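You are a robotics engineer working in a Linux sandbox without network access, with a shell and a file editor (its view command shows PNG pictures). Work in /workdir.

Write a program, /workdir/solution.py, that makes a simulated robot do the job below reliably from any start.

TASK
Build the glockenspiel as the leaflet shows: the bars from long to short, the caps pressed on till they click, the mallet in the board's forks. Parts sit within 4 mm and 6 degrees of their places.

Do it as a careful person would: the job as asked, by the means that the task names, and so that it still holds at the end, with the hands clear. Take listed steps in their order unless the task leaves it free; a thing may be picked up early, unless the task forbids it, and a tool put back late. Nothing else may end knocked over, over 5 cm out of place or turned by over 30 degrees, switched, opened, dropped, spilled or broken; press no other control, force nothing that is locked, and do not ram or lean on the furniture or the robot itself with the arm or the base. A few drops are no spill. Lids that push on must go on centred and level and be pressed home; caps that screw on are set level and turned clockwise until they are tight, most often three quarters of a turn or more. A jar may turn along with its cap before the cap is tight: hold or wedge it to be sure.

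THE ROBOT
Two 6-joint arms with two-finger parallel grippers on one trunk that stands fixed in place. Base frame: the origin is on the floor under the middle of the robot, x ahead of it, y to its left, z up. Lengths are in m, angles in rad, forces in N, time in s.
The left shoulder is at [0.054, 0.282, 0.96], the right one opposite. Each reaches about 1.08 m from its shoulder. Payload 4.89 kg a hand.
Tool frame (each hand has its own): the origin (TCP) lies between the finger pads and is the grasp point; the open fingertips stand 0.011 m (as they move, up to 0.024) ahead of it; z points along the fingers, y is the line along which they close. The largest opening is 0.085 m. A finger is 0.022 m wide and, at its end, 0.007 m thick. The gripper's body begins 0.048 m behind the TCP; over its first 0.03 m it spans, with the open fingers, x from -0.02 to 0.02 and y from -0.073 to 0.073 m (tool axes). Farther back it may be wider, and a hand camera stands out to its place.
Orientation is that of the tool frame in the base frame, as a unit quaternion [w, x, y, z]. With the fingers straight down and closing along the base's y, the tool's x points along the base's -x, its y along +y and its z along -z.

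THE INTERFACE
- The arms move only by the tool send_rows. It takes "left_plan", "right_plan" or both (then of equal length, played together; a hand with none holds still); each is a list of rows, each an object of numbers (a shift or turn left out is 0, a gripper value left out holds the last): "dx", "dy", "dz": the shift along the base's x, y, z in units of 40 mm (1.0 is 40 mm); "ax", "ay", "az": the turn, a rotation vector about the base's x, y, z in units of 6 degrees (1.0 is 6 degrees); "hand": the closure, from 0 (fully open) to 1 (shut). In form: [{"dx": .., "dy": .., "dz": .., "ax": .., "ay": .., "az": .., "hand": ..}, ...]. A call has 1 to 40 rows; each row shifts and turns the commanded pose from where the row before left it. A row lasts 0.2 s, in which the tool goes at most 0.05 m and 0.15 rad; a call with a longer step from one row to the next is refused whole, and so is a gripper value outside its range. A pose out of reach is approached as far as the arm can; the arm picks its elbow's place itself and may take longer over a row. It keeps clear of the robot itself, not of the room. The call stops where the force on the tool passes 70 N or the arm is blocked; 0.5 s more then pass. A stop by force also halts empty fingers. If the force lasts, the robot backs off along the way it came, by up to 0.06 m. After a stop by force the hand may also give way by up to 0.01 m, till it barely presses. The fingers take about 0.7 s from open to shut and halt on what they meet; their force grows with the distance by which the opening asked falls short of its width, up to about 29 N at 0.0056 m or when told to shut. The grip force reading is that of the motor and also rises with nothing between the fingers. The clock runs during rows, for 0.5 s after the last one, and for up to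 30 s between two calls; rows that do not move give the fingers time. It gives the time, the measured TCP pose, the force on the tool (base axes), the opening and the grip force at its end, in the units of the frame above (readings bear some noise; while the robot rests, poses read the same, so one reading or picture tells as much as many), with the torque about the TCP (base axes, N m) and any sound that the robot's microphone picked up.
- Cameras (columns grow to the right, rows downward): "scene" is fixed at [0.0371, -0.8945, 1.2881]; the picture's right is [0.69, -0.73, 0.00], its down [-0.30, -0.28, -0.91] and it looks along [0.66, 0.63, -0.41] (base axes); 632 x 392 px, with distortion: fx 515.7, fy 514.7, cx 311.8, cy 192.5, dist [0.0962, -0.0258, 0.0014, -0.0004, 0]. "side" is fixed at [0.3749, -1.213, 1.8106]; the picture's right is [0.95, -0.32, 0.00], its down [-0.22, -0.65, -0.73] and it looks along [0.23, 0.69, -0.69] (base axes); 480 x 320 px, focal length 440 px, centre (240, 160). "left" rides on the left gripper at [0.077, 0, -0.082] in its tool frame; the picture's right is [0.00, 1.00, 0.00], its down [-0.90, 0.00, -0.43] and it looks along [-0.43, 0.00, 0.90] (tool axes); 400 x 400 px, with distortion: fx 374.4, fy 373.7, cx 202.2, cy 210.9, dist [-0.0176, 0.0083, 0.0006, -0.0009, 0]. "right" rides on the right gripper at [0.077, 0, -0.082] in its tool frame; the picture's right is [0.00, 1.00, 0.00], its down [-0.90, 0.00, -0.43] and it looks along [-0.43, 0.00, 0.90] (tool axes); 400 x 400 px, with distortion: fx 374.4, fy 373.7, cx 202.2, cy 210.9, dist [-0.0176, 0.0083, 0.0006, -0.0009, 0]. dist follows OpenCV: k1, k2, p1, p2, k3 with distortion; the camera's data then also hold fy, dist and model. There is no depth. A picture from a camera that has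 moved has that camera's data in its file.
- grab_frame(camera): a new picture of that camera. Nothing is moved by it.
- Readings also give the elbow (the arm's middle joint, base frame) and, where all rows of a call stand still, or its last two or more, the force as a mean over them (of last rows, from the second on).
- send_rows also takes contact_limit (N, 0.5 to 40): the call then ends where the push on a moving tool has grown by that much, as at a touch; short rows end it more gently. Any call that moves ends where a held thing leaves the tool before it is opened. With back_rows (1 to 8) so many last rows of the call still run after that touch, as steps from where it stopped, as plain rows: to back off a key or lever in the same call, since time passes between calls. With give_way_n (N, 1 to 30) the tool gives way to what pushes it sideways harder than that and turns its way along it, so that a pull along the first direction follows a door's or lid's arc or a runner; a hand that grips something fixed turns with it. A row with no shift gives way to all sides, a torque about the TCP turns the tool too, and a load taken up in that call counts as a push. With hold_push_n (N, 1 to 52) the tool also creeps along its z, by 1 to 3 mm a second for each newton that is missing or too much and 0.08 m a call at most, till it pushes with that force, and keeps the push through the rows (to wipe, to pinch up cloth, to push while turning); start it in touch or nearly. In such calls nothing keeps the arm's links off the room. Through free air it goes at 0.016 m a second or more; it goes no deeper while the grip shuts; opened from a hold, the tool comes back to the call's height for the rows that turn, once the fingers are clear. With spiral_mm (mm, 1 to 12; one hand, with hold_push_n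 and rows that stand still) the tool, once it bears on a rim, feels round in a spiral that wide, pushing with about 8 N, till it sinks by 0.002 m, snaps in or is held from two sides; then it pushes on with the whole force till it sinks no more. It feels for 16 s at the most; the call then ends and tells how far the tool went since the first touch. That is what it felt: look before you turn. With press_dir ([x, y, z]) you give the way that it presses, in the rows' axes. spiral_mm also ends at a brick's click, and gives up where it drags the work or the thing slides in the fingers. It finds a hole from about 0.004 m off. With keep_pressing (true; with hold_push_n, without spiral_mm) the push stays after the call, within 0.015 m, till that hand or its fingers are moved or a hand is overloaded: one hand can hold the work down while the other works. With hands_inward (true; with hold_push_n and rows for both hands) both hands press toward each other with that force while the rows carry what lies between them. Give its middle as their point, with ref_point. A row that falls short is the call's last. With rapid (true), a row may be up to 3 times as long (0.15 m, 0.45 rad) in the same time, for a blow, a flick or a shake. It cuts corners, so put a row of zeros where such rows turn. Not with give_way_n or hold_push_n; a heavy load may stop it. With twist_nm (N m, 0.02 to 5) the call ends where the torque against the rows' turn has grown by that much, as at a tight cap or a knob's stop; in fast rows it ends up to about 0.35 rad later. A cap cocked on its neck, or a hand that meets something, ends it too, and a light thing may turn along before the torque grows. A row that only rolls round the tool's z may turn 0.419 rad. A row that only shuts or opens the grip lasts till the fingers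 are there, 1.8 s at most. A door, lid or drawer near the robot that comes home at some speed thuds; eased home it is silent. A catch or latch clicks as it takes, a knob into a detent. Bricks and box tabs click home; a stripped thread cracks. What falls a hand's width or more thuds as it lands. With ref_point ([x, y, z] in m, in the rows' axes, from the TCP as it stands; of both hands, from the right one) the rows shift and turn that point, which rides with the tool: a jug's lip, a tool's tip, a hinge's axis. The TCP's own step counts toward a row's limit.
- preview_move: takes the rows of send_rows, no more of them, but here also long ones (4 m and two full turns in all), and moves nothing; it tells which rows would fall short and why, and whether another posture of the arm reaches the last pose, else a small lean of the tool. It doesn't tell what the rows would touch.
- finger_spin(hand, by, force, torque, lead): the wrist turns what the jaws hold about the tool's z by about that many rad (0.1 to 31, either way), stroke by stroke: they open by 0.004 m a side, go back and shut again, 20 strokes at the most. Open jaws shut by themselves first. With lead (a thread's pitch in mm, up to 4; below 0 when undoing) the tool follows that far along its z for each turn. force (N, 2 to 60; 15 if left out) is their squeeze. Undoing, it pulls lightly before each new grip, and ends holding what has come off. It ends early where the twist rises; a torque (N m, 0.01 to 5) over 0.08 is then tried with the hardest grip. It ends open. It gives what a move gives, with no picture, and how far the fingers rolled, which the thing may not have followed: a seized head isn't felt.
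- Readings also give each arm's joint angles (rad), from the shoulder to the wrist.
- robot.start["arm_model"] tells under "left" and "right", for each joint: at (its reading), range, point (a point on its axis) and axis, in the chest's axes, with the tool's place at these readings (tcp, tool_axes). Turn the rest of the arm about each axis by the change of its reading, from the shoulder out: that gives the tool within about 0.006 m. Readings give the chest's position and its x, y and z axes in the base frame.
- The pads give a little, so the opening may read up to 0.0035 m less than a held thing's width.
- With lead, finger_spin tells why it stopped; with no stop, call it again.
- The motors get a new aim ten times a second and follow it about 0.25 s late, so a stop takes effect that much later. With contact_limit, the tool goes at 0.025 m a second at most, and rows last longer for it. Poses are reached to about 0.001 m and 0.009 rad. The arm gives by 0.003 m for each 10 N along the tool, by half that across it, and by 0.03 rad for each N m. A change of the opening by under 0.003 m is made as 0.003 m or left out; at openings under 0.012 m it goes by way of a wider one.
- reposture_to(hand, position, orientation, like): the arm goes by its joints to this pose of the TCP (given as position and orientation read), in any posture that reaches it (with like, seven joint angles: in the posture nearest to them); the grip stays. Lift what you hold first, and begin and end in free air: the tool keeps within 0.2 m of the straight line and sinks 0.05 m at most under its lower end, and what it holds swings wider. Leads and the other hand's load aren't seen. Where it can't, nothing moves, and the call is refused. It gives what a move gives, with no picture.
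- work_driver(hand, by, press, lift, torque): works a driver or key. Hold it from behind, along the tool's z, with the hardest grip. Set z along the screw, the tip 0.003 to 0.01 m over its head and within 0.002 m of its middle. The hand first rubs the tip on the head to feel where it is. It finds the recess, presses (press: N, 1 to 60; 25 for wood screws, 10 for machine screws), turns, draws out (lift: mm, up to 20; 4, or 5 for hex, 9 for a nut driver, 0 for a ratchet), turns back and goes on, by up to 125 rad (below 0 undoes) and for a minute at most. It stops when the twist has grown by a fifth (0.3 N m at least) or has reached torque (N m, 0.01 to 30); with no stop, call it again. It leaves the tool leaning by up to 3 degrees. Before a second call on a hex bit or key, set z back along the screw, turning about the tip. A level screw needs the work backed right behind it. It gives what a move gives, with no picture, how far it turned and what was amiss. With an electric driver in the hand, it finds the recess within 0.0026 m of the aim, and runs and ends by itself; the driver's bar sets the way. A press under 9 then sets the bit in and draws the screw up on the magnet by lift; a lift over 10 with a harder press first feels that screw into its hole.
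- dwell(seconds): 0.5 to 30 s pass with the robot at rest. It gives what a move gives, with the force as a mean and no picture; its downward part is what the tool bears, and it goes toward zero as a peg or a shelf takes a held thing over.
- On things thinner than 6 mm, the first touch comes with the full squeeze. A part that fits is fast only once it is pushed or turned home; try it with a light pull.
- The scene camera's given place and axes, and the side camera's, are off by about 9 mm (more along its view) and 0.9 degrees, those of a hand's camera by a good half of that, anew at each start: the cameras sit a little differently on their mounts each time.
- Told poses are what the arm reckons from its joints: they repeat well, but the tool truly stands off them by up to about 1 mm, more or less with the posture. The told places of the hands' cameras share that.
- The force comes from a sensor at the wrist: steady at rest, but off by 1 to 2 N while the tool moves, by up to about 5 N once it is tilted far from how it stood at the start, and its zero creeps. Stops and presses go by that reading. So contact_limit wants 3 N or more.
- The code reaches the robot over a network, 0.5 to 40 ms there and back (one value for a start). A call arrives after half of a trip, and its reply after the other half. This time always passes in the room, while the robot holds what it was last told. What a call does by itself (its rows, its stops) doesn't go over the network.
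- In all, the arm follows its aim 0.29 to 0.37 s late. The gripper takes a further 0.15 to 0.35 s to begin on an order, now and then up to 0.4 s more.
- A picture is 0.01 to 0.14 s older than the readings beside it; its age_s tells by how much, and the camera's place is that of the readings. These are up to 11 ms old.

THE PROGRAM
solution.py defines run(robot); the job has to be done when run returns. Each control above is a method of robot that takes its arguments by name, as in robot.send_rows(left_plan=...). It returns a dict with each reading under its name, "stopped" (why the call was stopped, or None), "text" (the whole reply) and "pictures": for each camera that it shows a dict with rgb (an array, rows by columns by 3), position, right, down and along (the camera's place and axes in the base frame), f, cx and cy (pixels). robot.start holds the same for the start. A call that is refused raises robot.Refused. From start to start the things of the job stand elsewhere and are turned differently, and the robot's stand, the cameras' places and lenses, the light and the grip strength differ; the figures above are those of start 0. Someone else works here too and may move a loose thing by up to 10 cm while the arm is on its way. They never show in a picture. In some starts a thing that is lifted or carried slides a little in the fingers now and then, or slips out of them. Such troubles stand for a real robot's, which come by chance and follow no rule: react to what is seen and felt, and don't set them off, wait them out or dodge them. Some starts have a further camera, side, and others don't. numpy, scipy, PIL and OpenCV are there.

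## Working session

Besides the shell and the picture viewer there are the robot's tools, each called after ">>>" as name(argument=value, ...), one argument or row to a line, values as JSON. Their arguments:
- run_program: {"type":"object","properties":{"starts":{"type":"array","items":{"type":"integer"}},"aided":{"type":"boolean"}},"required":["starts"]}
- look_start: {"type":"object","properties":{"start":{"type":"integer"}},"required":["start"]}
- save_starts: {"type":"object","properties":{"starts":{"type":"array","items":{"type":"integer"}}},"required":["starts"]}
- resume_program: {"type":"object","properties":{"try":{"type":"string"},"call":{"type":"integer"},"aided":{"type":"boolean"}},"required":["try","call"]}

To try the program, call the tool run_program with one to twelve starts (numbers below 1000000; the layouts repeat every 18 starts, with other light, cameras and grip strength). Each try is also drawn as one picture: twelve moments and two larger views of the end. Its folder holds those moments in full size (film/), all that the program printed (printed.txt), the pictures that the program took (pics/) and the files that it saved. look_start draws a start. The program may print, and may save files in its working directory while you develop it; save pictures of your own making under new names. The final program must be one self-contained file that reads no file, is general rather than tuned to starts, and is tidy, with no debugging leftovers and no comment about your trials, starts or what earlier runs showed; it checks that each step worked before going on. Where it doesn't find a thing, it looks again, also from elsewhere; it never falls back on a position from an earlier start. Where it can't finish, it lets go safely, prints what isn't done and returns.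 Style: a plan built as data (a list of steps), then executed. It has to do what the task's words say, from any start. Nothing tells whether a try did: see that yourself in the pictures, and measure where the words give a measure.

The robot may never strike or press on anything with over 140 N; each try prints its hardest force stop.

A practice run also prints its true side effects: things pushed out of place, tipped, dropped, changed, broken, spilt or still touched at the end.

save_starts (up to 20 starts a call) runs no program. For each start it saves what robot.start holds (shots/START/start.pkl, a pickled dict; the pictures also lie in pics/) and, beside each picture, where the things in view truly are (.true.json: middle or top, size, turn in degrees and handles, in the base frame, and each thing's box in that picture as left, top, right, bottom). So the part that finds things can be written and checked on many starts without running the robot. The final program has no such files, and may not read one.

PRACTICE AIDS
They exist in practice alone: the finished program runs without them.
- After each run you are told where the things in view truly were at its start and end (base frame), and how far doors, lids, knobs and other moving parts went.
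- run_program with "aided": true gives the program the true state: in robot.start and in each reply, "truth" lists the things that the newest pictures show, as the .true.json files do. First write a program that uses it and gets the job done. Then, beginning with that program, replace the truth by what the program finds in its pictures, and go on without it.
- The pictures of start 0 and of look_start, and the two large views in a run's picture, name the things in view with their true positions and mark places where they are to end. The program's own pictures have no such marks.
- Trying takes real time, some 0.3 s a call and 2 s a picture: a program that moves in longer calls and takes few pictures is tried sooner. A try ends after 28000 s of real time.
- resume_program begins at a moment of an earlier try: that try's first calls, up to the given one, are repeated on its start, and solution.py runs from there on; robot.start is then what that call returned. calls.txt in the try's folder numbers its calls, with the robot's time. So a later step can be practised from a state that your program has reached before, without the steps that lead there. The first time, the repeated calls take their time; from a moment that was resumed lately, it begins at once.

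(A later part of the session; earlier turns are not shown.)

```bash
cd /workdir && cat src/a_kit.py src/b_parts.py
```

```text
"""Build the glockenspiel: rails on the board, bars on the rails, caps on the pins, mallet in the forks.

Parts are found in the hand cameras' pictures by colour and then measured by fitting their known
outlines to the edges seen. Poses are 4 x 4 matrices in the base frame; lengths are in metres.
"""
from copy import copy
from dataclasses import dataclass, field
from functools import cached_property
from itertools import product

import cv2
import numpy as np
from scipy.spatial.transform import Rotation

MM = 0.001
DEG = np.pi / 180
UP = np.array([0.0, 0.0, 1.0])


# ---------------------------------------------------------------- poses

def pose(place=(0, 0, 0), turn=(0, 0, 0)):
    """The pose with this position and rotation vector."""
    matrix = np.eye(4)
    matrix[:3, :3] = Rotation.from_rotvec(turn).as_matrix()
    matrix[:3, 3] = place
    return matrix


def level(place, yaw=0.0):
    return pose(place, (0, 0, yaw))


def inverse(matrix):
    return np.linalg.inv(matrix)


def apply(matrix, points):
    return np.asarray(points, float) @ matrix[:3, :3].T + matrix[:3, 3]


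def shifted(matrix, shift):
    return pose(shift) @ matrix


def raised(matrix, height):
    return shifted(matrix, height * UP)


def turned(matrix, yaw):
    """The pose, turned about its own z."""
    return matrix @ level((0, 0, 0), yaw)


def turn_of(matrix):
    return Rotation.from_matrix(matrix[:3, :3]).as_rotvec()


def yaw_of(matrix):
    return np.arctan2(matrix[1, 0], matrix[0, 0])


def tilt_of(matrix):
    return np.arccos(np.clip(matrix[2, 2], -1, 1))


def heading(yaw):
    return np.array([np.cos(yaw), np.sin(yaw), 0.0])


def unit(vectors):
    return vectors / np.maximum(np.linalg.norm(vectors, axis=-1, keepdims=True), 1e-12)


def apart(a, b):
    """Distance between two places, seen from above."""
    return np.linalg.norm((np.asarray(a) - b)[..., :2], axis=-1)


# ---------------------------------------------------------------- boxes
# A box is its three ranges in its own frame. The room that a thing takes is a list of (pose, box) pairs.

def corners(box):
    return np.array(list(product(*box)))


def carried(frame, room):
    return [(frame @ place, box) for place, box in room]


def solids(room):
    """Middles, axes (as rows) and half sizes of the boxes."""
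    frames, boxes = map(np.array, zip(*room))
    axes = frames[:, :3, :3].transpose(0, 2, 1)
    return frames[:, :3, 3] + np.einsum("bi,bik->bk", boxes.mean(2), axes), axes, np.ptp(boxes, axis=2) / 2


def gaps(first, second):
    """For each pair of boxes, how far apart they are at least; below zero where they overlap."""
    (middle_a, axes_a, half_a), (middle_b, axes_b, half_b) = solids(first), solids(second)
    axes_a, axes_b = np.broadcast_arrays(axes_a[:, None], axes_b[None])
    crossed = np.cross(axes_a[:, :, :, None], axes_b[:, :, None]).reshape(len(first), len(second), 9, 3)
    axes = unit(np.concatenate([axes_a, axes_b, crossed + 1e-9], axis=2))
    spans = (np.abs(axes @ axes_a.swapaxes(2, 3)) @ half_a[:, None, :, None]
             + np.abs(axes @ axes_b.swapaxes(2, 3)) @ half_b[None, :, :, None])
    return np.max(np.abs(axes @ (middle_b[None] - middle_a[:, None])[..., None]) - spans, axis=(2, 3))


def hidden(points, eye, room):
    """Which of the points the boxes hide from the eye."""
    if not room:
        return np.zeros(len(points), bool)
    middles, axes, halves = solids(room)
    start = np.einsum("bik,bk->bi", axes, eye - middles)[:, None]
    ray = (points - eye) @ axes.swapaxes(1, 2) + 1e-12
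    near, far = (-start - np.sign(ray) * halves[:, None]) / ray, (-start + np.sign(ray) * halves[:, None]) / ray
    return np.any(np.maximum(near.max(2), 0) < np.minimum(far.min(2), 0.995), axis=0)


# ---------------------------------------------------------------- outlines
# An outline gives, for an eye in the part's frame: points on the part's visible edges, the edges'
# directions, the outward directions, and the cue by which such an edge is told in a picture.

EDGE_STEP = 2 * MM


def line(a, b, outward, cue):
    a, b = np.array(a, float), np.array(b, float)
    count = max(2, round(np.linalg.norm(b - a) / EDGE_STEP))
    points = a + (np.arange(count)[:, None] + 0.5) / count * (b - a)
    return points, np.tile(unit(b - a), (count, 1)), np.tile(outward, (count, 1)), cue


def arc(centre, radius, cue, middle=0.0, span=2 * np.pi, axes=((1, 0, 0), (0, 1, 0))):
    count = max(4, round(span * 2.5), round(span * radius / EDGE_STEP))
    angle = middle + ((np.arange(count) + 0.5) / count - 0.5) * span
    outward = np.c_[np.cos(angle), np.sin(angle)] @ axes
    return centre + radius * outward, np.c_[-np.sin(angle), np.cos(angle)] @ axes, outward, cue


@dataclass
class Slab:
    """The silhouette of a flat box with bevelled edges.

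    With `blur` (rad), its sides are shiny and take on other colours. Where one shows, both its edges count,
    or neither if they lie closer together than that.
    """
    length: float
    width: float
    bottom: float
    top: float
    cue: str
    bevel: float = 0.0
    blur: float = 0.0

    def edges(self, eye):
        half = np.array([self.length, self.width, 0]) / 2
        inset = np.array([1, 0, 0, 1]) * self.bevel
        height = np.array([self.top, self.top - self.bevel, self.bottom + self.bevel, self.bottom])
        for axis, sign in product((0, 1), (-1, 1)):
            outward, along = sign * np.eye(3)[axis], np.eye(3)[1 - axis] * (half - MM - self.bevel)
            angle = np.arctan2(half[axis] - inset - sign * eye[axis], eye[2] - height)
            outmost = angle.argmax()
            strip = angle[outmost] - angle[0]
            if strip < 0.002 or not self.blur:
                edges = {outmost: self.cue}
            else:
                edges = {0: "any", outmost: "any"} if strip > self.blur else {}
            for edge, cue in edges.items():
                middle = outward * (half - inset[edge]) + UP * height[edge]
                yield line(middle - along, middle + along, outward, cue)


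@dataclass
class Hole:
    """The mouth of an upright hole. Its far wall is dark; past its near rim anything may show."""
    centre: np.ndarray
    radius: float

    def edges(self, eye):
        near = np.arctan2(*(eye - self.centre)[1::-1])
        yield arc(self.centre, self.radius, "dark", near + np.pi, np.pi)
        yield arc(self.centre, self.radius, "any", near, np.pi)


@dataclass
class Rod:
    """The two flanks of a round rod."""
    a: tuple
    b: tuple
    radius: float
    cue: str

    def edges(self, eye):
        a, b = np.array(self.a), np.array(self.b)
        side = unit(np.cross(b - a, eye - a))
        for outward in (side, -side):
            yield line(a + self.radius * outward, b + self.radius * outward, outward, self.cue)


@dataclass
class Pin:
    """The tapered top of a shiny pin. Its tip counts only where it is seen against the rail's felt."""
    tip: np.ndarray
    felt_top: float
    felt_colour: str

    def edges(self, eye):
        slope = (self.tip - eye) / max(eye[2] - self.tip[2], MM)
        on_felt = abs(slope[1]) * (self.tip[2] - self.felt_top) < 5 * MM
        cue, shoulder = "not " + self.felt_colour if on_felt else "any", self.tip - 3 * MM * UP
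        yield from Rod(shoulder - 4 * MM * UP, shoulder, 2 * MM, cue).edges(eye)
        if on_felt:
            rim = (self.tip, MM) if np.hypot(*slope[:2]) > 0.33 else (shoulder, 2 * MM)
            yield arc(*rim, cue, np.arctan2(slope[1], slope[0]), 90 * DEG)


@dataclass
class Flank:
    """The side of a rail that has fallen over, its y axis up: the wood's edges, and the felt as a thin line."""
    felt_cue: str

    def edges(self, eye):
        brow = -7.5 if eye[2] > FELT_TOP * MM else 7.5
        yield line(mm(-126, brow, FELT_TOP), mm(126, brow, FELT_TOP), UP, self.felt_cue)
        yield line(mm(-126, 8, 20), mm(126, 8, 20), -UP, self.felt_cue)
        yield line(mm(-146, 8, 0), mm(146, 8, 0), -UP, "any")
        for end in (-1, 1):
            yield line(mm(end * 147, 8, 1), mm(end * 147, 8, 19), (end, 0, 0), "any")


@dataclass
class Drum:
    """The silhouette of a dark cylinder with rounded edges. An end that faces the eye may be lit."""
    radius: float
    height: float
    rounding: float

    def edges(self, eye):
        low, high = UP * self.rounding, UP * (self.height - self.rounding)
        yield from Rod(low, high, self.radius, "dark").edges(eye)
        for end, out in ((low, -UP), (high, UP)):
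            facing = (eye - end) @ out > 0
            middle = np.arctan2(eye[1], eye[0]) + np.pi * facing
            points, along, outward, cue = arc(end, self.radius - self.rounding, "any" if facing else "dark", middle, np.pi)
            normals = unit(np.cross(along, eye - points))
            normals *= np.sign(np.sum(normals * (outward + out), axis=1))[:, None]
            yield points + self.rounding * normals, along, normals, cue


@dataclass
class Ball:
    centre: tuple
    radius: float
    cue: str

    def edges(self, eye):
        sight = unit(eye - self.centre)
        first = unit(np.cross(sight, (0.6, 0.8, 0)))
        yield arc(np.array(self.centre), self.radius, self.cue, axes=(first, np.cross(sight, first)))


@dataclass
class Piece:
    """An outline, less the edges that the given boxes hide."""
    outline: list
    hiders: list

    def edges(self, eye):
        own = [edge for shape in self.outline for edge in shape.edges(eye)]
        for cue in dict.fromkeys(edge[3] for edge in own):
            columns = [np.vstack(column) for column in zip(*(edge[:3] for edge in own if edge[3] == cue))]
            clear = ~hidden(columns[0], eye, self.hiders)
            yield *(column[clear] for column in columns), cue


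# ---------------------------------------------------------------- the kit
# The board's frame has x from the long bars to the short ones and y from the forks to the back.
# Every other part has x along its length. Origins lie in the undersides; the mallet's is on its axis.

BAR_COLOURS = ("red", "orange", "yellow", "green", "teal", "blue", "purple", "pink")
BOARD_TOP, FELT_TOP, BAR_TOP, CAP_TOP = 9.5, 21.5, 5.0, 13.0
BARS_TOP = BOARD_TOP + FELT_TOP + BAR_TOP
BAR_PITCH, BAR_MIDDLE = 32.0, 17.8
RAIL_SPREAD, RAIL_SLANT = 37.5, 3.32 * DEG
PEG_X, FORK_X, FORK_Y = 136.0, 55.0, -95.0
PIN_TOPS = {"red": 38.0, "green": 32.0}
PIN_XS = [(index - 3.5) * BAR_PITCH / np.cos(RAIL_SLANT) for index in range(8)]
HALF_TURNS = (0.0, np.pi)
BALL, STICK_RADIUS = np.array([91 * MM, 0, 0]), 3.5 * MM
CAP_MIDDLE = CAP_TOP / 2 * MM * UP
ON_ITS_SIDE = pose((0, FELT_TOP * MM, 8 * MM), (np.pi / 2, 0, 0))  # a fallen rail, its felt at the origin, facing -y


def mm(*values):
    return np.array(values, float) * MM


@dataclass
class Patch:
    """A coloured face by which a part is told from above, and the part's poses relative to it."""
    colour: str
    length: float
    width: float
    height: float
    lies: tuple = (pose(),)
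    least: float = 0.25


@dataclass
class Hold:
    """How a part is taken: its width between the pads, the heights that they cover, and the choices left."""
    width: float
    low: float
    high: float
    offsets: tuple = (0.0,)
    turns: tuple = HALF_TURNS


@dataclass(eq=False)
class Part:
    """A part of the kit.

    `seat` is its place on the board, `rests` are heights over the table at which it may lie, and
    `rack` is the boxes of what it lies on at the first of them. `side_outline` shows when it has fallen over.
    """
    kind: str
    name: str
    outline: list
    boxes: list
    patches: list
    hold: Hold = None
    seat: np.ndarray = None
    rests: tuple = (0.0,)
    rack: tuple = ()
    side_outline: list = None
    pose: np.ndarray = None
    rack_pose: np.ndarray = None
    handled: bool = False
    face_down: bool = False
    fitted: bool = False
    clicked: bool = False

    def fallen(self, frame):
        return self.kind == "rail" and tilt_of(frame) > 45 * DEG

    def room(self, frame=None):
        return [(self.pose if frame is None else frame, box) for box in self.boxes]


def make_board():
    forks = [mm((x - 5, x + 5), (FORK_Y - 9, FORK_Y + 9), (0, 31)) for x in (-FORK_X, FORK_X)]
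    return Part("board", "board", [Slab(*mm(310, 225, 0, BOARD_TOP), "warm", bevel=2.3 * MM)],
                [mm((-155, 155), (-112.5, 112.5), (0, BOARD_TOP))] + forks, [Patch("wood", *mm(310, 225, BOARD_TOP))])


def make_rail(colour, side):
    """The rail with this felt, at the back (side 1) or the front (side -1)."""
    top = PIN_TOPS[colour]
    outline = [Slab(*mm(254.4, 15.05, 19.8, FELT_TOP), colour)]
    outline += [Hole(mm(x, 0, 20), 4.75 * MM) for x in (-136.2, 136.2)]
    outline += [Pin(mm(x, 0, top), FELT_TOP * MM, colour) for x in PIN_XS]
    boxes = [mm((-147, 147), (-8, 8), (0, FELT_TOP))] + [mm((x - 2, x + 2), (-2, 2), (0, top)) for x in PIN_XS]
    pins = [Rod(mm(x, 0, FELT_TOP + 1), mm(x, 0, top - 3), 2 * MM, "any") for x in PIN_XS]
    patches = [Patch(colour, *mm(254, 16, FELT_TOP)),
               Patch("thin " + colour, *mm(254, 9, 15), [turned(pose(), turn) @ ON_ITS_SIDE for turn in HALF_TURNS], 0.04)]
    return Part("rail", f"{colour} rail", outline, boxes, patches, Hold(*mm(16, 7, 20), offsets=mm(0, -30, -60)),
                level(mm(0, BAR_MIDDLE + side * RAIL_SPREAD, BOARD_TOP), -side * RAIL_SLANT), mm(0, BOARD_TOP),
                side_outline=[Flank("thin " + colour), Piece(pins, [(pose(), boxes[0])])])


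def pin_place(index):
    """Where bar number `index` lies along the board, and how far its holes are from its middle (mm)."""
    x = (index - 3.5) * BAR_PITCH
    return x, RAIL_SPREAD - x * np.tan(RAIL_SLANT)


def make_bar(index):
    colour, length = BAR_COLOURS[index], 159.4 - 6.72 * index
    x, hole = pin_place(index)
    outline = [Slab(*mm(length, 25, 0, BAR_TOP), colour, blur=0.016)]
    outline += [Hole(mm(end * hole, 0, BAR_TOP), 3 * MM) for end in (-1, 1)]
    return Part("bar", f"{colour} bar", outline, [mm((-length / 2, length / 2), (-12.5, 12.5), (0, BAR_TOP))],
                [Patch(colour, *mm(length, 25, BAR_TOP))], Hold(*mm(25, -1.5, BAR_TOP), offsets=mm(0, -0.37 * length)),
                level(mm(x, BAR_MIDDLE, BOARD_TOP + FELT_TOP), np.pi / 2), mm(12, 0, BOARD_TOP + FELT_TOP, 42),
                [mm((x - 5, x + 5), (-45, 45), (-12, 0)) for x in (-20, 20)])


def make_cap(index):
    x, hole = pin_place(index)
    return Part("cap", f"cap {index + 1}", [Drum(*mm(6.5, CAP_TOP, 1.7))], [mm((-6.5, 6.5), (-6.5, 6.5), (0, CAP_TOP))],
                [Patch("black", *mm(13, 13, CAP_TOP / 2))], Hold(*mm(13, 3, CAP_TOP), turns=np.arange(24) * 15 * DEG),
                level(mm(x, BAR_MIDDLE + hole, BARS_TOP)), mm(0, BOARD_TOP, BARS_TOP))


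def tipped(cap_pose, angle):
    """A cap's pose, turned about the y axis through its middle."""
    return cap_pose @ pose(CAP_MIDDLE, (0, angle, 0)) @ pose(-CAP_MIDDLE)


def make_mallet():
    outline = [Ball(BALL, 11 * MM, "red")]
    boxes = [mm((-102, 80), (-3.5, 3.5), (-3.5, 3.5)), mm((80, 102), (-11, 11), (-11, 11))]
    rack = [mm((-70, 70), (-18, 18), (-22, -17))] + [mm((x - 8, x + 8), (-9, 9), (-22, 8)) for x in (-FORK_X, FORK_X)]
    return Part("mallet", "mallet", outline, boxes, [Patch("red", *mm(22, 22, 0), [pose(-BALL)])],
                Hold(*mm(7, -6, 6), mm(32, 20), (0.0,)), level(mm(0, FORK_Y, 25.7)), mm(21.5, 11, BARS_TOP + 11), rack)


# ---------------------------------------------------------------- the hand

FULL_OPENING = 85 * MM
PAD_HALF, PAD_LENGTH = 11 * MM, 38 * MM
BODY_BOXES = [mm((-20, 20), (-73, 73), (-78, -48)), mm((-55, 60), (-45, 45), (-170, -68)),
              mm((60, 108), (-18, 18), (-115, -68)), mm((-60, 120), (-70, 70), (-300, -185))]


def tip_reach(opening):
    """How far the fingertips stand ahead of the TCP."""
    return np.interp(opening / MM, (17, 25, 34, 42, 59, 85), (24.0, 23.7, 23.0, 22.0, 19.0, 11.0)) * MM


def finger_boxes(opening):
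    """Boxes (x, y and z ranges in the tool frame) round the pads, their carriers and the links."""
    gap, tip = opening / 2 / MM, tip_reach(opening) / MM
    one_side = [((-11, 11), (gap, gap + 7.5), (tip - 38, tip)),
                ((-8, 8), (gap + 7, gap + 15), (tip - 38, tip - 9)),
                ((-14, 14), (gap, gap + 20), (tip - 55, tip - 36)),
                ((-14, 14), (gap + 15, gap + 45), (tip - 70, tip - 42))]
    return [mm(x, (sign * y[0], sign * y[1]), z) for x, y, z in one_side for sign in (-1, 1)]


@dataclass
class Pads:
    """The edges of the two finger pads, in the tool frame, that the hand's camera sees against the ground."""
    opening: float

    def edges(self, eye):
        tip = tip_reach(self.opening) / MM
        for side in (-1, 1):
            y = side * self.opening / 2 / MM
            yield line(mm(-11, y, tip - 20), mm(-11, y, tip - 4), (-1, 0, 0), "dark")
            yield line(mm(-7, y, tip), mm(7, y, tip), UP, "dark")
            yield line(mm(10.2, y + side, tip - 1.6), mm(10.2, y + side * 6.5, tip - 1.6), UP, "dark")


def hand_room(opening):
    return [(np.eye(4), box) for box in finger_boxes(opening) + BODY_BOXES]


def stance(yaw, lean=0.0, cant=0.0):
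    """The tool's turn with the fingers down, leaning ahead along `yaw` and canted sideways; the camera is behind."""
    return level((0, 0, 0), yaw) @ pose(turn=(cant, 0, 0)) @ pose(turn=(0, np.pi - lean, 0))
```

```bash
cd /workdir && cat src/e_arms.py src/f_grasps.py src/d_finding.py
```

```text
# ---------------------------------------------------------------- the arms

ROW_SHIFT, ROW_TURN, CALL_ROWS = 40 * MM, 6 * DEG, 40
FLANGE, WRIST_SIDE, WRIST_AHEAD = 0.242, 0.134, 0.1
LEAST_STRETCH, MOST_STRETCH, MOST_ROLL = 0.18, 0.808, 160 * DEG
USUAL_TABLE = 0.72  # only where the search begins: each arm measures the table's height for itself


class Trouble(Exception):
    """Something went wrong that another try may mend."""


def between(start, end, share):
    """The pose this share of the way from one pose to another."""
    matrix = pose(turn=share * turn_of(end @ inverse(start))) @ start
    matrix[:3, 3] = start[:3, 3] + share * (end - start)[:3, 3]
    return matrix


def rows_between(start, end, pace):
    """Rows that lead straight from one pose to another; at pace 1 they are as long as is still smooth."""
    shift, turn = (end - start)[:3, 3] / ROW_SHIFT, turn_of(end @ inverse(start)) / ROW_TURN
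    count = int(max(np.linalg.norm(shift), np.linalg.norm(turn) / 1.25) / pace) + 1
    return [dict(zip(("dx", "dy", "dz", "ax", "ay", "az"), (np.r_[shift, turn] / count).tolist()))] * count


class Arm:
    """One arm with its gripper and camera."""

    def __init__(self, robot, side):
        self.robot, self.side, self.reading = robot, side, robot.start
        self.sign = 1 if side == "left" else -1
        self.base = np.add(robot.start["chest position"], robot.start["arm_model"][side]["point"][0])
        self.camera, self.table = Camera(), USUAL_TABLE
        self.snapped = self.bumped = False
        self.mount = inverse(self.tool) @ told_pose(robot.start["pictures"][side])

    def read(self, name):
        return self.reading[f"{self.side}_{name}"]

    @property
    def tool(self):
        return pose(self.read("position"), Rotation.from_quat(np.roll(self.read("orientation"), -1)).as_rotvec())

    @property
    def opening(self):
        return self.read("width")

    def posture(self, tool):
        """How far the arm is stretched, and its wrist rolled, with the tool at this pose."""
        wrist = tool[:3, 3] - FLANGE * tool[:3, 2] - self.base
        swing = np.arctan2(wrist[1], wrist[0]) + self.sign * np.arcsin(min(1, WRIST_SIDE / np.hypot(*wrist[:2])))
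        link = unit(np.cross(tool[:3, 2], heading(swing + np.pi / 2)))
        forearm_end = wrist - WRIST_AHEAD * link
        return np.hypot(forearm_end @ heading(swing), forearm_end[2]), np.arctan2(link @ tool[:3, 1], -link @ tool[:3, 0])

    def reaches(self, tool):
        stretch, roll = self.posture(tool)
        return LEAST_STRETCH < stretch < MOST_STRETCH and abs(roll) < MOST_ROLL

    def bearing(self, place):
        return np.arctan2(*(place - self.base)[1::-1])

    def send(self, rows, **options):
        """Play the rows; tells why they were stopped, if they were."""
        for first in range(0, len(rows), CALL_ROWS):
            plan = {f"{self.side}_plan": rows[first:first + CALL_ROWS]}
            self.reading = self.robot.send_rows(**plan, **options)
            self.snapped |= any(sound in str(self.reading.get("heard")) for sound in ("snap", "click"))
            if self.reading["stopped"]:
                self.bumped |= "passed its limit" in self.reading["stopped"]
                return self.reading["stopped"]
        return None

    def move(self, *poses, pace=1.0, opening=None, **options):
        """Go straight from pose to pose, setting the opening on the way if one is given; after a bump, by feel."""
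        if self.bumped:
            options.setdefault("contact_limit", 15.0)
        rows = [row for leg in zip((self.tool, *poses), poses) for row in rows_between(*leg, pace)]
        if opening is not None:
            rows[0] = {**rows[0], "hand": 1 - opening / FULL_OPENING}
        return self.send(rows, **options)

    def grip(self, opening):
        self.send([{"hand": 1 - opening / FULL_OPENING}])

    def look(self):
        picture = self.robot.grab_frame(camera=self.side)["pictures"][self.side]
        return View(picture, self.camera).behind([(self.tool, box) for box in finger_boxes(self.opening)])

    def settle(self, target, points):
        """Go to the target, and anew from above till these points of the tool's frame are right over their places."""
        self.move(target, pace=0.4)
        for _ in range(5):
            if apart(apply(self.tool, points), apply(target, points)).max() < 0.45 * MM:
                return
            aim = between(self.tool, target, 0.7)
            self.move(raised(aim, 8 * MM) @ pose(turn=np.array([0.7, 0.7, 1.2]) * DEG), aim, pace=0.12)

    def parking(self, swing):
        """A pose close to the arm's base and high up, in this direction or farther out."""
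        swing = self.sign * max(self.sign * swing, 5 * DEG)
        return shifted(stance(swing), self.base + 0.38 * heading(swing) + 0.17 * UP)

    def viewpoint(self, target, distance, yaw, lean, cant=0.0):
        """The tool pose at which the camera has the target in the clear middle of its picture."""
        tool = stance(yaw, lean, cant)
        return shifted(tool, target - apply(tool @ self.mount, (0, -0.08 * distance, distance)))


# ---------------------------------------------------------------- choosing a grasp

LEANS = np.arange(-15, 46, 5) * DEG
CANTS = np.array([0, -6, 6, -12, 12, -17, 17, -22, 22]) * DEG
SPARES = mm(16, 9)
RELEASE_SPARE = 7 * MM
# A bar is let go this far over its seat, since the fingers are as thick as the gap to the next bar.
DROPS = {"rail": 0.0, "bar": 7.5 * MM, "cap": 0.0, "mallet": 0.5 * MM}


@dataclass
class Grasp:
    """`held` is the part's pose in the tool frame; the turns say which of its like sides is taken and seated.

    With a `path` of tool poses, the part isn't seated but laid down along it.
    """
    part: Part
    arm: Arm
    held: np.ndarray
    width: float
    opening: float
    pick_turn: float = 0.0
    seat_turn: float = 0.0
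    nudge: float = 0.0
    path: list = None

    @property
    def load(self):
        return self.part.room(self.held)

    @property
    def pose(self):
        """The held part's pose in the base frame."""
        return self.arm.tool @ self.held


def grip_pose(hold, lean, cant, offset, facing, floor):
    """The tool's pose in a part's frame, with the covered piece of the pads centred on it and the tips over the floor."""
    tool = stance(facing, lean, cant)
    pad = apply(tool, [(x, 0, tip_reach(hold.width) - back) for x in np.linspace(-PAD_HALF, PAD_HALF, 12)
                       for back in np.linspace(0, PAD_LENGTH, 39)])
    lowest = min(apply(tool, corners(box))[:, 2].min() for box in finger_boxes(hold.width + SPARES[-1]))
    height = max(hold.low - hold.width / 4 * abs(np.sin(cant)) - pad[:, 2].min(), floor + 1.2 * MM - lowest)
    covered = pad[pad[:, 2] + height < max(hold.high, pad[:, 2].min() + height + MM)].mean(0)
    return shifted(tool, (offset - covered[0], -covered[1], height))


def over(tool, height, load=()):
    """The tool pose, raised as far as needed to have the hand and its load at this height or above."""
    lowest = min(apply(frame, corners(box))[:, 2].min() for frame, box in carried(tool, hand_room(0) + list(load)))
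    return raised(tool, max(0, height - lowest))


def crowding(tool, opening, room):
    """A cost for how near the hand comes to things; infinite if it would touch one."""
    gap = gaps(carried(tool, hand_room(opening)), room).min(0)
    return np.inf if gap.min() < 0.3 * MM else 12 * np.sum(ramp(-gap, -6 * MM, 0) ** 2)


def pinches(tool, width, room):
    """Tells whether the fingers, shutting to this width, would take hold of something in the room."""
    jaws = np.array([(-PAD_HALF, PAD_HALF), (-width / 2 - 4 * MM, width / 2 + 4 * MM), (0, tip_reach(width))])
    return gaps([(tool, jaws)], room).min() < 0


def strain(arm, tool):
    """A cost for how awkward a pose is for the arm; infinite if it is out of reach."""
    above = raised(tool, 30 * MM)
    if not arm.reaches(above):
        return np.inf
    stretch, roll = arm.posture(above)
    near_limit = max(ramp(stretch, 0.77, MOST_STRETCH), ramp(-stretch, -0.23, -LEAST_STRETCH))
    return 60 * near_limit ** 2 + 10 * stretch + 4 * roll ** 2


def best_turn(arm, frame, turns, grip, openings, room):
    """Cost, turn and opening with which the arm gets best at a part that lies at this pose."""
    tools = [turned(frame, turn) @ grip for turn in turns]
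    options = [(strain(arm, tool) + 5 * rank, turn, opening, tool)
               for turn, tool in zip(turns, tools) for rank, opening in enumerate(openings)]
    best = np.inf, None, None
    for cost, turn, opening, tool in sorted(options, key=lambda option: option[0]):
        if cost < best[0]:
            best = min(best, (cost + crowding(tool, opening, room), turn, opening), key=lambda option: option[0])
    return best


def ways_to_hold(part):
    """Each way to hold the part, the plainest first: its cost, whether it is shallow, and lean, cant, offset, facing."""
    hold, thin = part.hold, part.kind in ("bar", "mallet")
    cants, depths = (CANTS, (False, True)) if thin else (CANTS[:1], (False,))
    facings = {np.pi: 0, 0.0: 20} if part.kind == "mallet" else {0.0: 0}  # the camera is best on the ball's side
    liked_lean, offset_cost = (15, 0.7) if part.kind == "bar" else (5, 0.2)
    ways = []
    for shallow, lean, cant, offset, facing in product(depths, LEANS, cants, hold.offsets, facings):
        slant = abs(lean / DEG - liked_lean)
        cost = 0.5 * slant + 0.03 * slant ** 2 + 3 * abs(cant) / DEG + offset_cost * abs(offset - hold.offsets[0]) / MM
        ways.append((cost + facings[facing] + 50 * shallow, shallow, (lean, cant, offset, facing)))
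    return sorted(ways)


def plan_grasp(part, goal, arms, room):
    """The easiest grasp by which one arm can take the part and bring it to the goal; None if there is none."""
    hold = part.hold
    best_cost, best = np.inf, None
    for (cost, shallow, way), arm in product(ways_to_hold(part), arms):
        if cost >= best_cost:
            break
        grip = grip_pose(hold, *way, floor=part.boxes[0][2, 0] if shallow else arm.table - part.pose[2, 3])
        if min(gaps([(grip, box) for box in BODY_BOXES], part.room(np.eye(4))).flat) < 2 * MM:
            continue
        seat_cost, seat_turn, _ = best_turn(arm, raised(goal, DROPS[part.kind]), hold.turns, grip,
                                            [hold.width + RELEASE_SPARE], room)
        if cost + seat_cost < best_cost:
            turns = [turn for turn in hold.turns if not pinches(turned(part.pose, turn) @ grip, hold.width, room)]
            pick_cost, pick_turn, opening = best_turn(arm, part.pose, turns, grip, hold.width + SPARES, room)
            if cost + seat_cost + pick_cost < best_cost:
                best_cost = cost + seat_cost + pick_cost
                best = Grasp(part, arm, inverse(grip), hold.width, opening, pick_turn, seat_turn)
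    return best


def plan_press(top, arms, room):
    """An arm, and the pose in which its shut fingertips bear on this point."""
    for yaw, lean, arm in product(np.array([0, 30, -30, 60, -60, 90]) * DEG, LEANS[LEANS >= 0], arms):
        tool = stance(arm.bearing(top) + yaw, lean)
        tool = shifted(tool, top - apply(tool, (0.8 * PAD_HALF * (lean > 0), 0, tip_reach(0))))
        if strain(arm, tool) < 25 + 4 * yaw ** 2 and crowding(raised(tool, 3 * MM), 0, room) < np.inf:
            return arm, tool
    raise Trouble("no hand gets at the cap's top")


# ---------------------------------------------------------------- finding parts

def top_view(views, cue, centre, reach, cell):
    """A level grid round `centre`, and the cue on it as the views show it; near views count most."""
    ticks = np.arange(-reach, reach, cell)
    grid = centre + np.stack([*np.meshgrid(ticks, ticks), np.zeros((len(ticks),) * 2)], -1)
    total, weight = np.zeros((2, *grid.shape[:2]), np.float32)
    for view in views:
        pixels = view.project(grid)
        share = sample(view.free, pixels) / np.sum((grid - view.eye) ** 2, axis=-1) ** 3
        total += share * sample(view.cue(cue), pixels)
        weight += share
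    return grid, total / np.maximum(weight, 1e-3)


def stencil(patch, yaw, cell):
    """Weights that take the mean over a rim round a patch from the mean over the patch."""
    rim = max(6 * MM, patch.width / 12)
    count = int(np.hypot(patch.length / 2 + rim, patch.width / 2 + rim) / cell) + 2
    x, y = np.meshgrid(*[np.arange(-count, count + 1) * cell] * 2)
    along, across = x * np.cos(yaw) + y * np.sin(yaw), y * np.cos(yaw) - x * np.sin(yaw)
    if patch.length == patch.width:
        beyond = np.hypot(x, y) - patch.width / 2
    else:
        beyond = np.maximum(np.abs(along) - patch.length / 2, np.abs(across) - patch.width / 2)
    inner, outer = ramp(-beyond, -cell / 2, cell / 2), (beyond > rim / 3) * (beyond < rim * 4 / 3)
    return np.float32(inner / inner.sum() - outer / outer.sum())


def spot(patch, views, centre, reach, most=3, least=None):
    """The poses round `centre`, at its height, at which the patch shows best in the views."""
    cell = np.clip(reach / 230, 1.5 * MM, 3 * MM) if patch.width < 0.1 else 4 * MM
    grid, image = top_view(views, patch.colour, centre + patch.height * UP, reach, cell)
    best, best_yaw = np.full(image.shape, -1, np.float32), np.zeros(image.shape)
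    for yaw in np.arange(0, np.pi, 4 * DEG) if patch.length > patch.width else [0.0]:
        score = cv2.filter2D(image, -1, stencil(patch, yaw, cell), borderType=cv2.BORDER_CONSTANT)
        best_yaw[score > best] = yaw
        best = np.maximum(best, score)
    poses = []
    while len(poses) < most and best.max() > (least or patch.least):
        peak = np.unravel_index(best.argmax(), best.shape)
        poses.append(level(grid[peak] - patch.height * UP, best_yaw[peak]))
        best[apart(grid, grid[peak]) < max(patch.width, patch.length / 4)] = -1
    return poses


def match(outline, frame, views):
    """Score (0 to 1) and pose for that level shift of the outline which lays it best on edges of any kind.

    The views may disagree by a millimetre or two.
    """
    ticks = np.arange(-14, 14.1, 0.5) * MM
    shifts = np.stack([*np.meshgrid(ticks, ticks), np.zeros((len(ticks),) * 2)], -1)
    total, count = np.zeros(shifts.shape[:2], np.float32), 0
    for view in views:
        score = np.zeros_like(total)
        for points, directions, _, _ in (edge for shape in outline for edge in shape.edges(apply(inverse(frame), view.eye))):
            if len(points):
                pixels = view.project(apply(frame, points) + shifts.reshape(-1, 1, 3))
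                along = unit(view.project(apply(frame, points + 1e-4 * directions)) - view.project(apply(frame, points)))
                by_x, by_y = (sample(image, pixels) for image in view.gradient)
                across, lengthwise = (np.linalg.norm(by_x * x[:, None] + by_y * y[:, None], axis=2)
                                      for x, y in ((along[:, 1], -along[:, 0]), along.T))
                score += ramp(across - 1.5 * lengthwise, 0, 0.08).sum(1).reshape(score.shape)
                count += len(points)
        total += cv2.blur(cv2.dilate(score, cv2.getStructuringElement(cv2.MORPH_ELLIPSE, (9, 9))), (3, 3))
    return total.max() / max(count, 45), shifted(frame, shifts[total >= 0.99 * total.max()].mean(0))


def showing(views, place, most=3):
    """The nearest of the views that have this place in their picture, or nearly; all from one camera."""
    views = [view for view in views if np.all(np.abs(view.project(place) - view.middle) < 1.1 * view.middle)]
    views.sort(key=lambda view: np.linalg.norm(view.eye - place) + np.abs(view.project(place) - view.middle).max() / 3000)
    return [view for view in views if view.camera is views[0].camera][:most]


def aim_stick(fit, swing, tilt=0.0):
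    """Swing and tilt a mallet's fit about its ball, by up to so much, to where the stick's two flanks show best.

    A ball with no stick to be seen loses its support.
    """
    turns = [(0, pitch, yaw) for yaw in np.arange(-swing, swing, DEG / 4) for pitch in np.arange(-tilt, tilt + 1e-6, DEG / 2)]
    ball, ahead = apply(fit.pose, BALL), Rotation.from_rotvec(turns).apply((1, 0, 0))[:, None] @ fit.pose[:3, :3].T
    axis = ball - np.arange(14, 192, 3)[:, None] * MM * ahead
    score = np.zeros(len(turns))
    for view in fit.views:
        aside = unit(np.cross(ahead, view.eye - ball))
        step = max(0.5 * MM, np.linalg.norm(view.eye - ball) / view.focal[0])
        image = np.log(cv2.GaussianBlur(view.rgb, (0, 0), 0.6) + 0.03)
        contrast = 1.0
        for side in (-1, 1):
            inner, outer = (sample(image, view.project(axis + side * (STICK_RADIUS + out) * aside)) for out in (-step, step))
            contrast *= np.sqrt(np.minimum(np.linalg.norm(cv2.blur(outer - inner, (7, 1)), axis=2), 0.4))
        wood_or_glare = np.maximum(view.cue("wood"), ramp(view.rgb.min(2), 0.8, 0.9))
        score += np.mean(sample(wood_or_glare * view.free, view.project(axis)) * contrast, axis=1) / len(fit.views)
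    best = np.argmax(score * (1 - 0.12 * np.linalg.norm(turns, axis=1) / swing))
    fit.pose = fit.pose @ pose(BALL, turns[best]) @ pose(-BALL)
    fit.found *= ramp(score[best], 0.02, 0.08)


def shows_letter(bar_pose, view):
    """Tells whether a bar has its white letter up, or else so much glare that none could be seen."""
    grid = mm(*[[(x, y, BAR_TOP) for x in np.arange(-9, 9.1, 0.5)] for y in np.arange(-7, 7.1, 0.5)])
    white = sample(view.rgb.min(2), view.project(apply(bar_pose, grid)))
    strokes = cv2.morphologyEx(np.log(white + 0.05), cv2.MORPH_TOPHAT, np.ones((9, 9)))
    return np.percentile(strokes, 92) > 0.16 or np.median(white) > 0.7


def tint(cap_pose, views):
    """How much colour the views show where a cap's middle would be; a cap has next to none."""
    ring = apply(cap_pose, CAP_MIDDLE) + arc(0, 3 * MM, "dark")[0]
    return np.median([sample(view.hsv[1], view.project(ring)[None]) for view in views])


def hole_end(cap_pose, views):
    """A cap's pose with its hole at the right end, going by the end that the views show better."""
    def facings(frame):
        return [max(1e-9, -unit(apply(inverse(frame), view.eye))[2] - 0.25) for view in views]

    def darkness(radius):
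        ring = apply(shown, arc(0, radius, "dark")[0])
        return np.average([sample(view.cue("dark"), view.project(ring)[None]).mean() for view in views], weights=facings(shown))

    other, shown = sorted((cap_pose, tipped(cap_pose, np.pi)), key=lambda frame: sum(facings(frame)))
    return shown if darkness(MM) - darkness(3.8 * MM) > 0.3 else other


def forks_ahead(board, views):
    """The board's pose, turned half round if its forks are on the other side."""
    def roughness(frame):
        places = apply(frame, mm(*[[(x + dx, FORK_Y + dy, BOARD_TOP) for dx, dy in product(range(-11, 12), repeat=2)]
                                   for x in (-FORK_X, FORK_X)]))
        values = []
        for view in views:
            pixels = view.project(places)
            clear = sample(view.free, pixels).min(1) > 0.5
            values += list(sample(view.cue("dark"), pixels).std(1)[clear])
        return np.median(values) if values else 0.0

    return max((turned(board, turn) for turn in HALF_TURNS), key=roughness)


def standing_points(first, second):
    """Places of the marks that two views have in common."""
    sift = cv2.SIFT_create(contrastThreshold=0.02)
    marks = [sift.detectAndCompute(cv2.resize(view.picture["rgb"], None, fx=2, fy=2, interpolation=cv2.INTER_CUBIC), None)
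             for view in (first, second)]
    if min(len(points) for points, _ in marks) < 10:
        return np.zeros((0, 3))
    pairs = [(a.queryIdx, a.trainIdx) for a, b in cv2.BFMatcher().knnMatch(marks[0][1], marks[1][1], k=2)
             if a.distance < 0.75 * b.distance]
    rays = [view.rays(np.array([points[pair[k]].pt for pair in pairs]).reshape(-1, 2) / 2 - 0.25)
            for k, (view, (points, _)) in enumerate(zip((first, second), marks))]
    across, base = np.cross(*rays), second.eye - first.eye
    depth = np.sum(np.cross(base, rays[1]) * across, axis=1) / np.sum(across ** 2, axis=1)
    sound = (np.abs(unit(across) @ base) < 3 * MM) & (depth > 0.2) & (depth < 1.0)
    return (first.eye + depth[:, None] * rays[0])[sound]


def leaflet_room(points, table):
    """The room of the sheet on which most of these points lie, down to the table."""
    points = points[points[:, 2] > table + 30 * MM]
    if len(points) < 20:
        return []
    triples = points[np.random.default_rng(0).integers(len(points), size=(200, 3))]
    normals = unit(np.cross(triples[:, 1] - triples[:, 0], triples[:, 2] - triples[:, 0]))
    near = np.abs(np.einsum("tpk,tk->tp", points - triples[:, :1], normals)) < 5 * MM
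    sheet = points[near[(near.sum(1) * normals.any(1)).argmax()]]
    normal = np.linalg.svd(sheet - sheet.mean(0), full_matrices=False)[2][2]
    normal *= -np.sign(normal @ (sheet.mean(0) * (1, 1, 0)))
    across = unit(np.cross(UP, normal))
    frame = pose(sheet.mean(0))
    frame[:3, :3] = np.c_[across, np.cross(normal, across), normal]
    low, high = (np.percentile(apply(inverse(frame), sheet), share, axis=0) for share in (0.5, 99.5))
    foot = (table - frame[2, 3]) / frame[2, 1]
    margin = 20 * MM
    return [(frame, np.array([(low[0] - margin, high[0] + margin), (foot - 0.05, high[1] + margin), (-0.1, 2 * MM)]))]
```

```bash
cd /workdir && cat tplan.py && echo ------- && cat d_drop2.py && echo ------- && cat d_drop.py && echo ------- && cat mkresume.py && echo ---- && cat edit.py && cat build.py && ls runs 2>/dev/null | tail -5; ls -d */ | head -30
```

```text
from dev import *
from alltruth import truth
class FR:
    def __init__(s,n): s.start=pickle.load(open(f'/workdir/shots/{n}/start.pkl','rb'))
def bench_of(n):
    b=Bench(FR(n)); T=truth(n); caps=iter(b.caps)
    for t in T:
        nm=t['name'].replace('felted ','').replace('glockenspiel ',''); yaw=np.radians(t['yaw'])
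        if nm=='board': b.board.pose=level((*t['centre'][:2],0.72),yaw)
        elif nm=='pin cap':
            c=next(caps,None)
            if c: c.pose=level((*t['centre'][:2],0.72))
        else:
            p=[p for p in b.parts if p.name==nm]
            if not p: continue
            p=p[0]; p.pose=level((*t['centre'][:2],0.72+p.rests[0]),yaw+(np.pi/2 if p.kind=='bar' else 0)); p.rack_pose=p.pose
    return b
def desc(g,goal):
    if g is None: return 'NONE'
    T=inverse(g.held); s1=g.arm.posture(raised(turned(g.part.pose,g.pick_turn)@T,.03)); s2=g.arm.posture(raised(turned(goal,g.seat_turn)@T,.03))
    return '%s L%.0f C%.0f x%.0f s%.0f/%.0f r%.0f/%.0f'%(g.arm.side[0],np.degrees(np.arcsin(-T[2,0])),np.degrees(np.arcsin(T[2,1])),T[0,3]*1000,s1[0]*1000,s2[0]*1000,np.degrees(s1[1]),np.degrees(s2[1]))+(' away' if g.part.kind=='mallet' and T[0,0]<0 else '')
if __name__=='__main__':
  kinds=sys.argv[1].split(',')
  for n in map(int,sys.argv[2:] or range(18)):
    b=bench_of(n); out=[]
    for p in b.parts:
        goal=b.goal(p)
        if p.kind in kinds and p.pose is not None: out.append(p.name.split()[0]+' '+desc(plan_grasp(p,goal,b.arms,b.room(without=p)),goal))
        p.pose,p.fitted=goal,True
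    print(n,' | '.join(out))
-------
CHANCE={'rail':0.5,'bar':0.4,'mallet':1.0,'cap':0}
_DONE=set(); _RNG=[]
_al=Builder.align
def _align(s):
    g=s.grasp; b=s.bench
    if not _RNG: _RNG.append(np.random.default_rng(int(abs(b.board.pose[0,3]*1e7))))
    rng=_RNG[0]; _WATCH.clear()
    if g.part.name in _DONE or rng.random()>CHANCE[g.part.kind]: _DONE.add(g.part.name); return _al(s)
    _DONE.add(g.part.name); share=rng.choice([0,0.25,0.5,0.7,0.85,1.0])
    goal=b.aloft(s.seat(50*MM)@inverse(g.held),g.load); T=between(b.aloft(g.arm.tool,g.load),goal,share)
    b.travel(g.arm,T,g.load); _l('DROP #%d'%_N[0],g.part.name,share,_f(g.pose))
    g.arm.grip(g.part.hold.width+0.004); g.arm.grip(0.0); _WATCH.add(g.part.name); g.arm.look(); raise Trouble('it slipped out of the fingers')
Builder.align=_align
_mp2=make_plan
def make_plan(*a): return [s for s in _mp2(*a) if 'cap' not in s.words and 'check' not in s.words]
-------
TRUTH='cap'
DROPPED={'cap 2':(0.2,75),'cap 3':(0.6,0),'cap 4':(0.2,-50),'cap 5':(0.3,45)}
_al=Builder.align
def _align(s):
    g=s.grasp; spec=DROPPED.pop(g.part.name,None)
    if spec is None: return _al(s)
    b=s.bench; goal=s.seat(0)@inverse(g.held); T=between(g.arm.tool,goal,spec[0])
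    T[:3,:3]=stance(g.arm.bearing(T[:3,3]),spec[1]*DEG)[:3,:3] if spec[1] else T[:3,:3]
    T[2,3]=b.table
    b.travel(g.arm,b.aloft(T,g.load),g.load); _l('DROP',g.part.name,_f(g.pose))
    g.arm.grip(g.part.hold.width+0.012); g.arm.grip(0.0); raise Trouble('it slipped out of the fingers')
Builder.align=_align
-------
import sys,pickle,glob,os
d=glob.glob('/workdir/runs/%s*'%sys.argv[1])[0]; S=pickle.load(open(d+'/states.pkl','rb'))[sys.argv[2].split('>')[0]]; st,rec=pickle.load(open(d+'/rec.pkl','rb'))
A=pickle.load(open(d+'/states.pkl','rb'))
if 'vacant' not in S and 'fit the red rail' in A: S['vacant']=[p[0][:3,3] for p,q in zip(A['fit the red rail']['parts'][1:3],S['parts'][1:3]) if q[1]]
st=dict(st); st['pictures']={c:{k:v for k,v in p.items() if k!='rgb'} for c,p in st['pictures'].items()}
last=[r for n,k,r in rec[:S['n']] if n!='grab_frame'][-1]
open('/workdir/d_resume.py','w').write("""
_S,_ST,_LAST=_pk.loads(%r)
_mp=make_plan; _bi=Bench.__init__
def _binit(b,robot):
    robot.start=_ST; _bi(b,robot)
    for p,v in zip([b.board]+b.parts,_S['parts']): p.pose,p.fitted,p.clicked,p.rack_pose=(*v,None)[:4]
    for a,v in zip(b.arms,_S['arms']): a.camera.offset,a.camera.gains,a.table,a.base,a.mount=v; a.reading=_LAST
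    b.leaflet=_S['leaflet']; b.vacant=_S.get('vacant',[]); b.stands=_S.get('stands',[c.pose[:3,3] for c in b.loose_caps if c.pose is not None]); b.busy=None if _S['busy'] is None else b.arms[_S['busy']]
Bench.__init__=_binit
def make_plan(*a):
    P=_mp(*a); W=[s.words for s in P]; k=W.index(%r); return P[k:k+%d]
"""%(pickle.dumps((S,st,last)),sys.argv[2].split('>')[-1],int(sys.argv[3]) if len(sys.argv)>3 else 99))
os.system('cd /workdir && python3 build.py d_log.py d_resume.py '+' '.join(sys.argv[4:])); print(os.path.basename(d),'call',S['n']+len(open(d+'/calls.txt').read().strip().split(chr(10)))-len(rec))
----
def _p(f): return '/workdir/src/'+f+('' if f.endswith('.py') else '.py')
def sub(f,a,b,n=1):
    s=open(_p(f)).read(); assert a in s,(f,a); open(_p(f),'w').write(s.replace(a,b,n))
def cut(f,a,b,new):
    s=open(_p(f)).read(); i=s.index(a); j=s.index(b,i) if b else len(s); open(_p(f),'w').write(s[:i]+new+s[j:])
import glob,sys
s=''.join(open(f).read() for f in sorted(glob.glob('/workdir/src/*.py')))
for f in sys.argv[1:]: s+='\n\n'+open(f).read()
open('/workdir/solution.py','w').write(s)
026_start107
026_start108
026_start109
026_start110
026_start111
pics/
runs/
shots/
src/
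src_bak_ctx5/
start0/
v/
```

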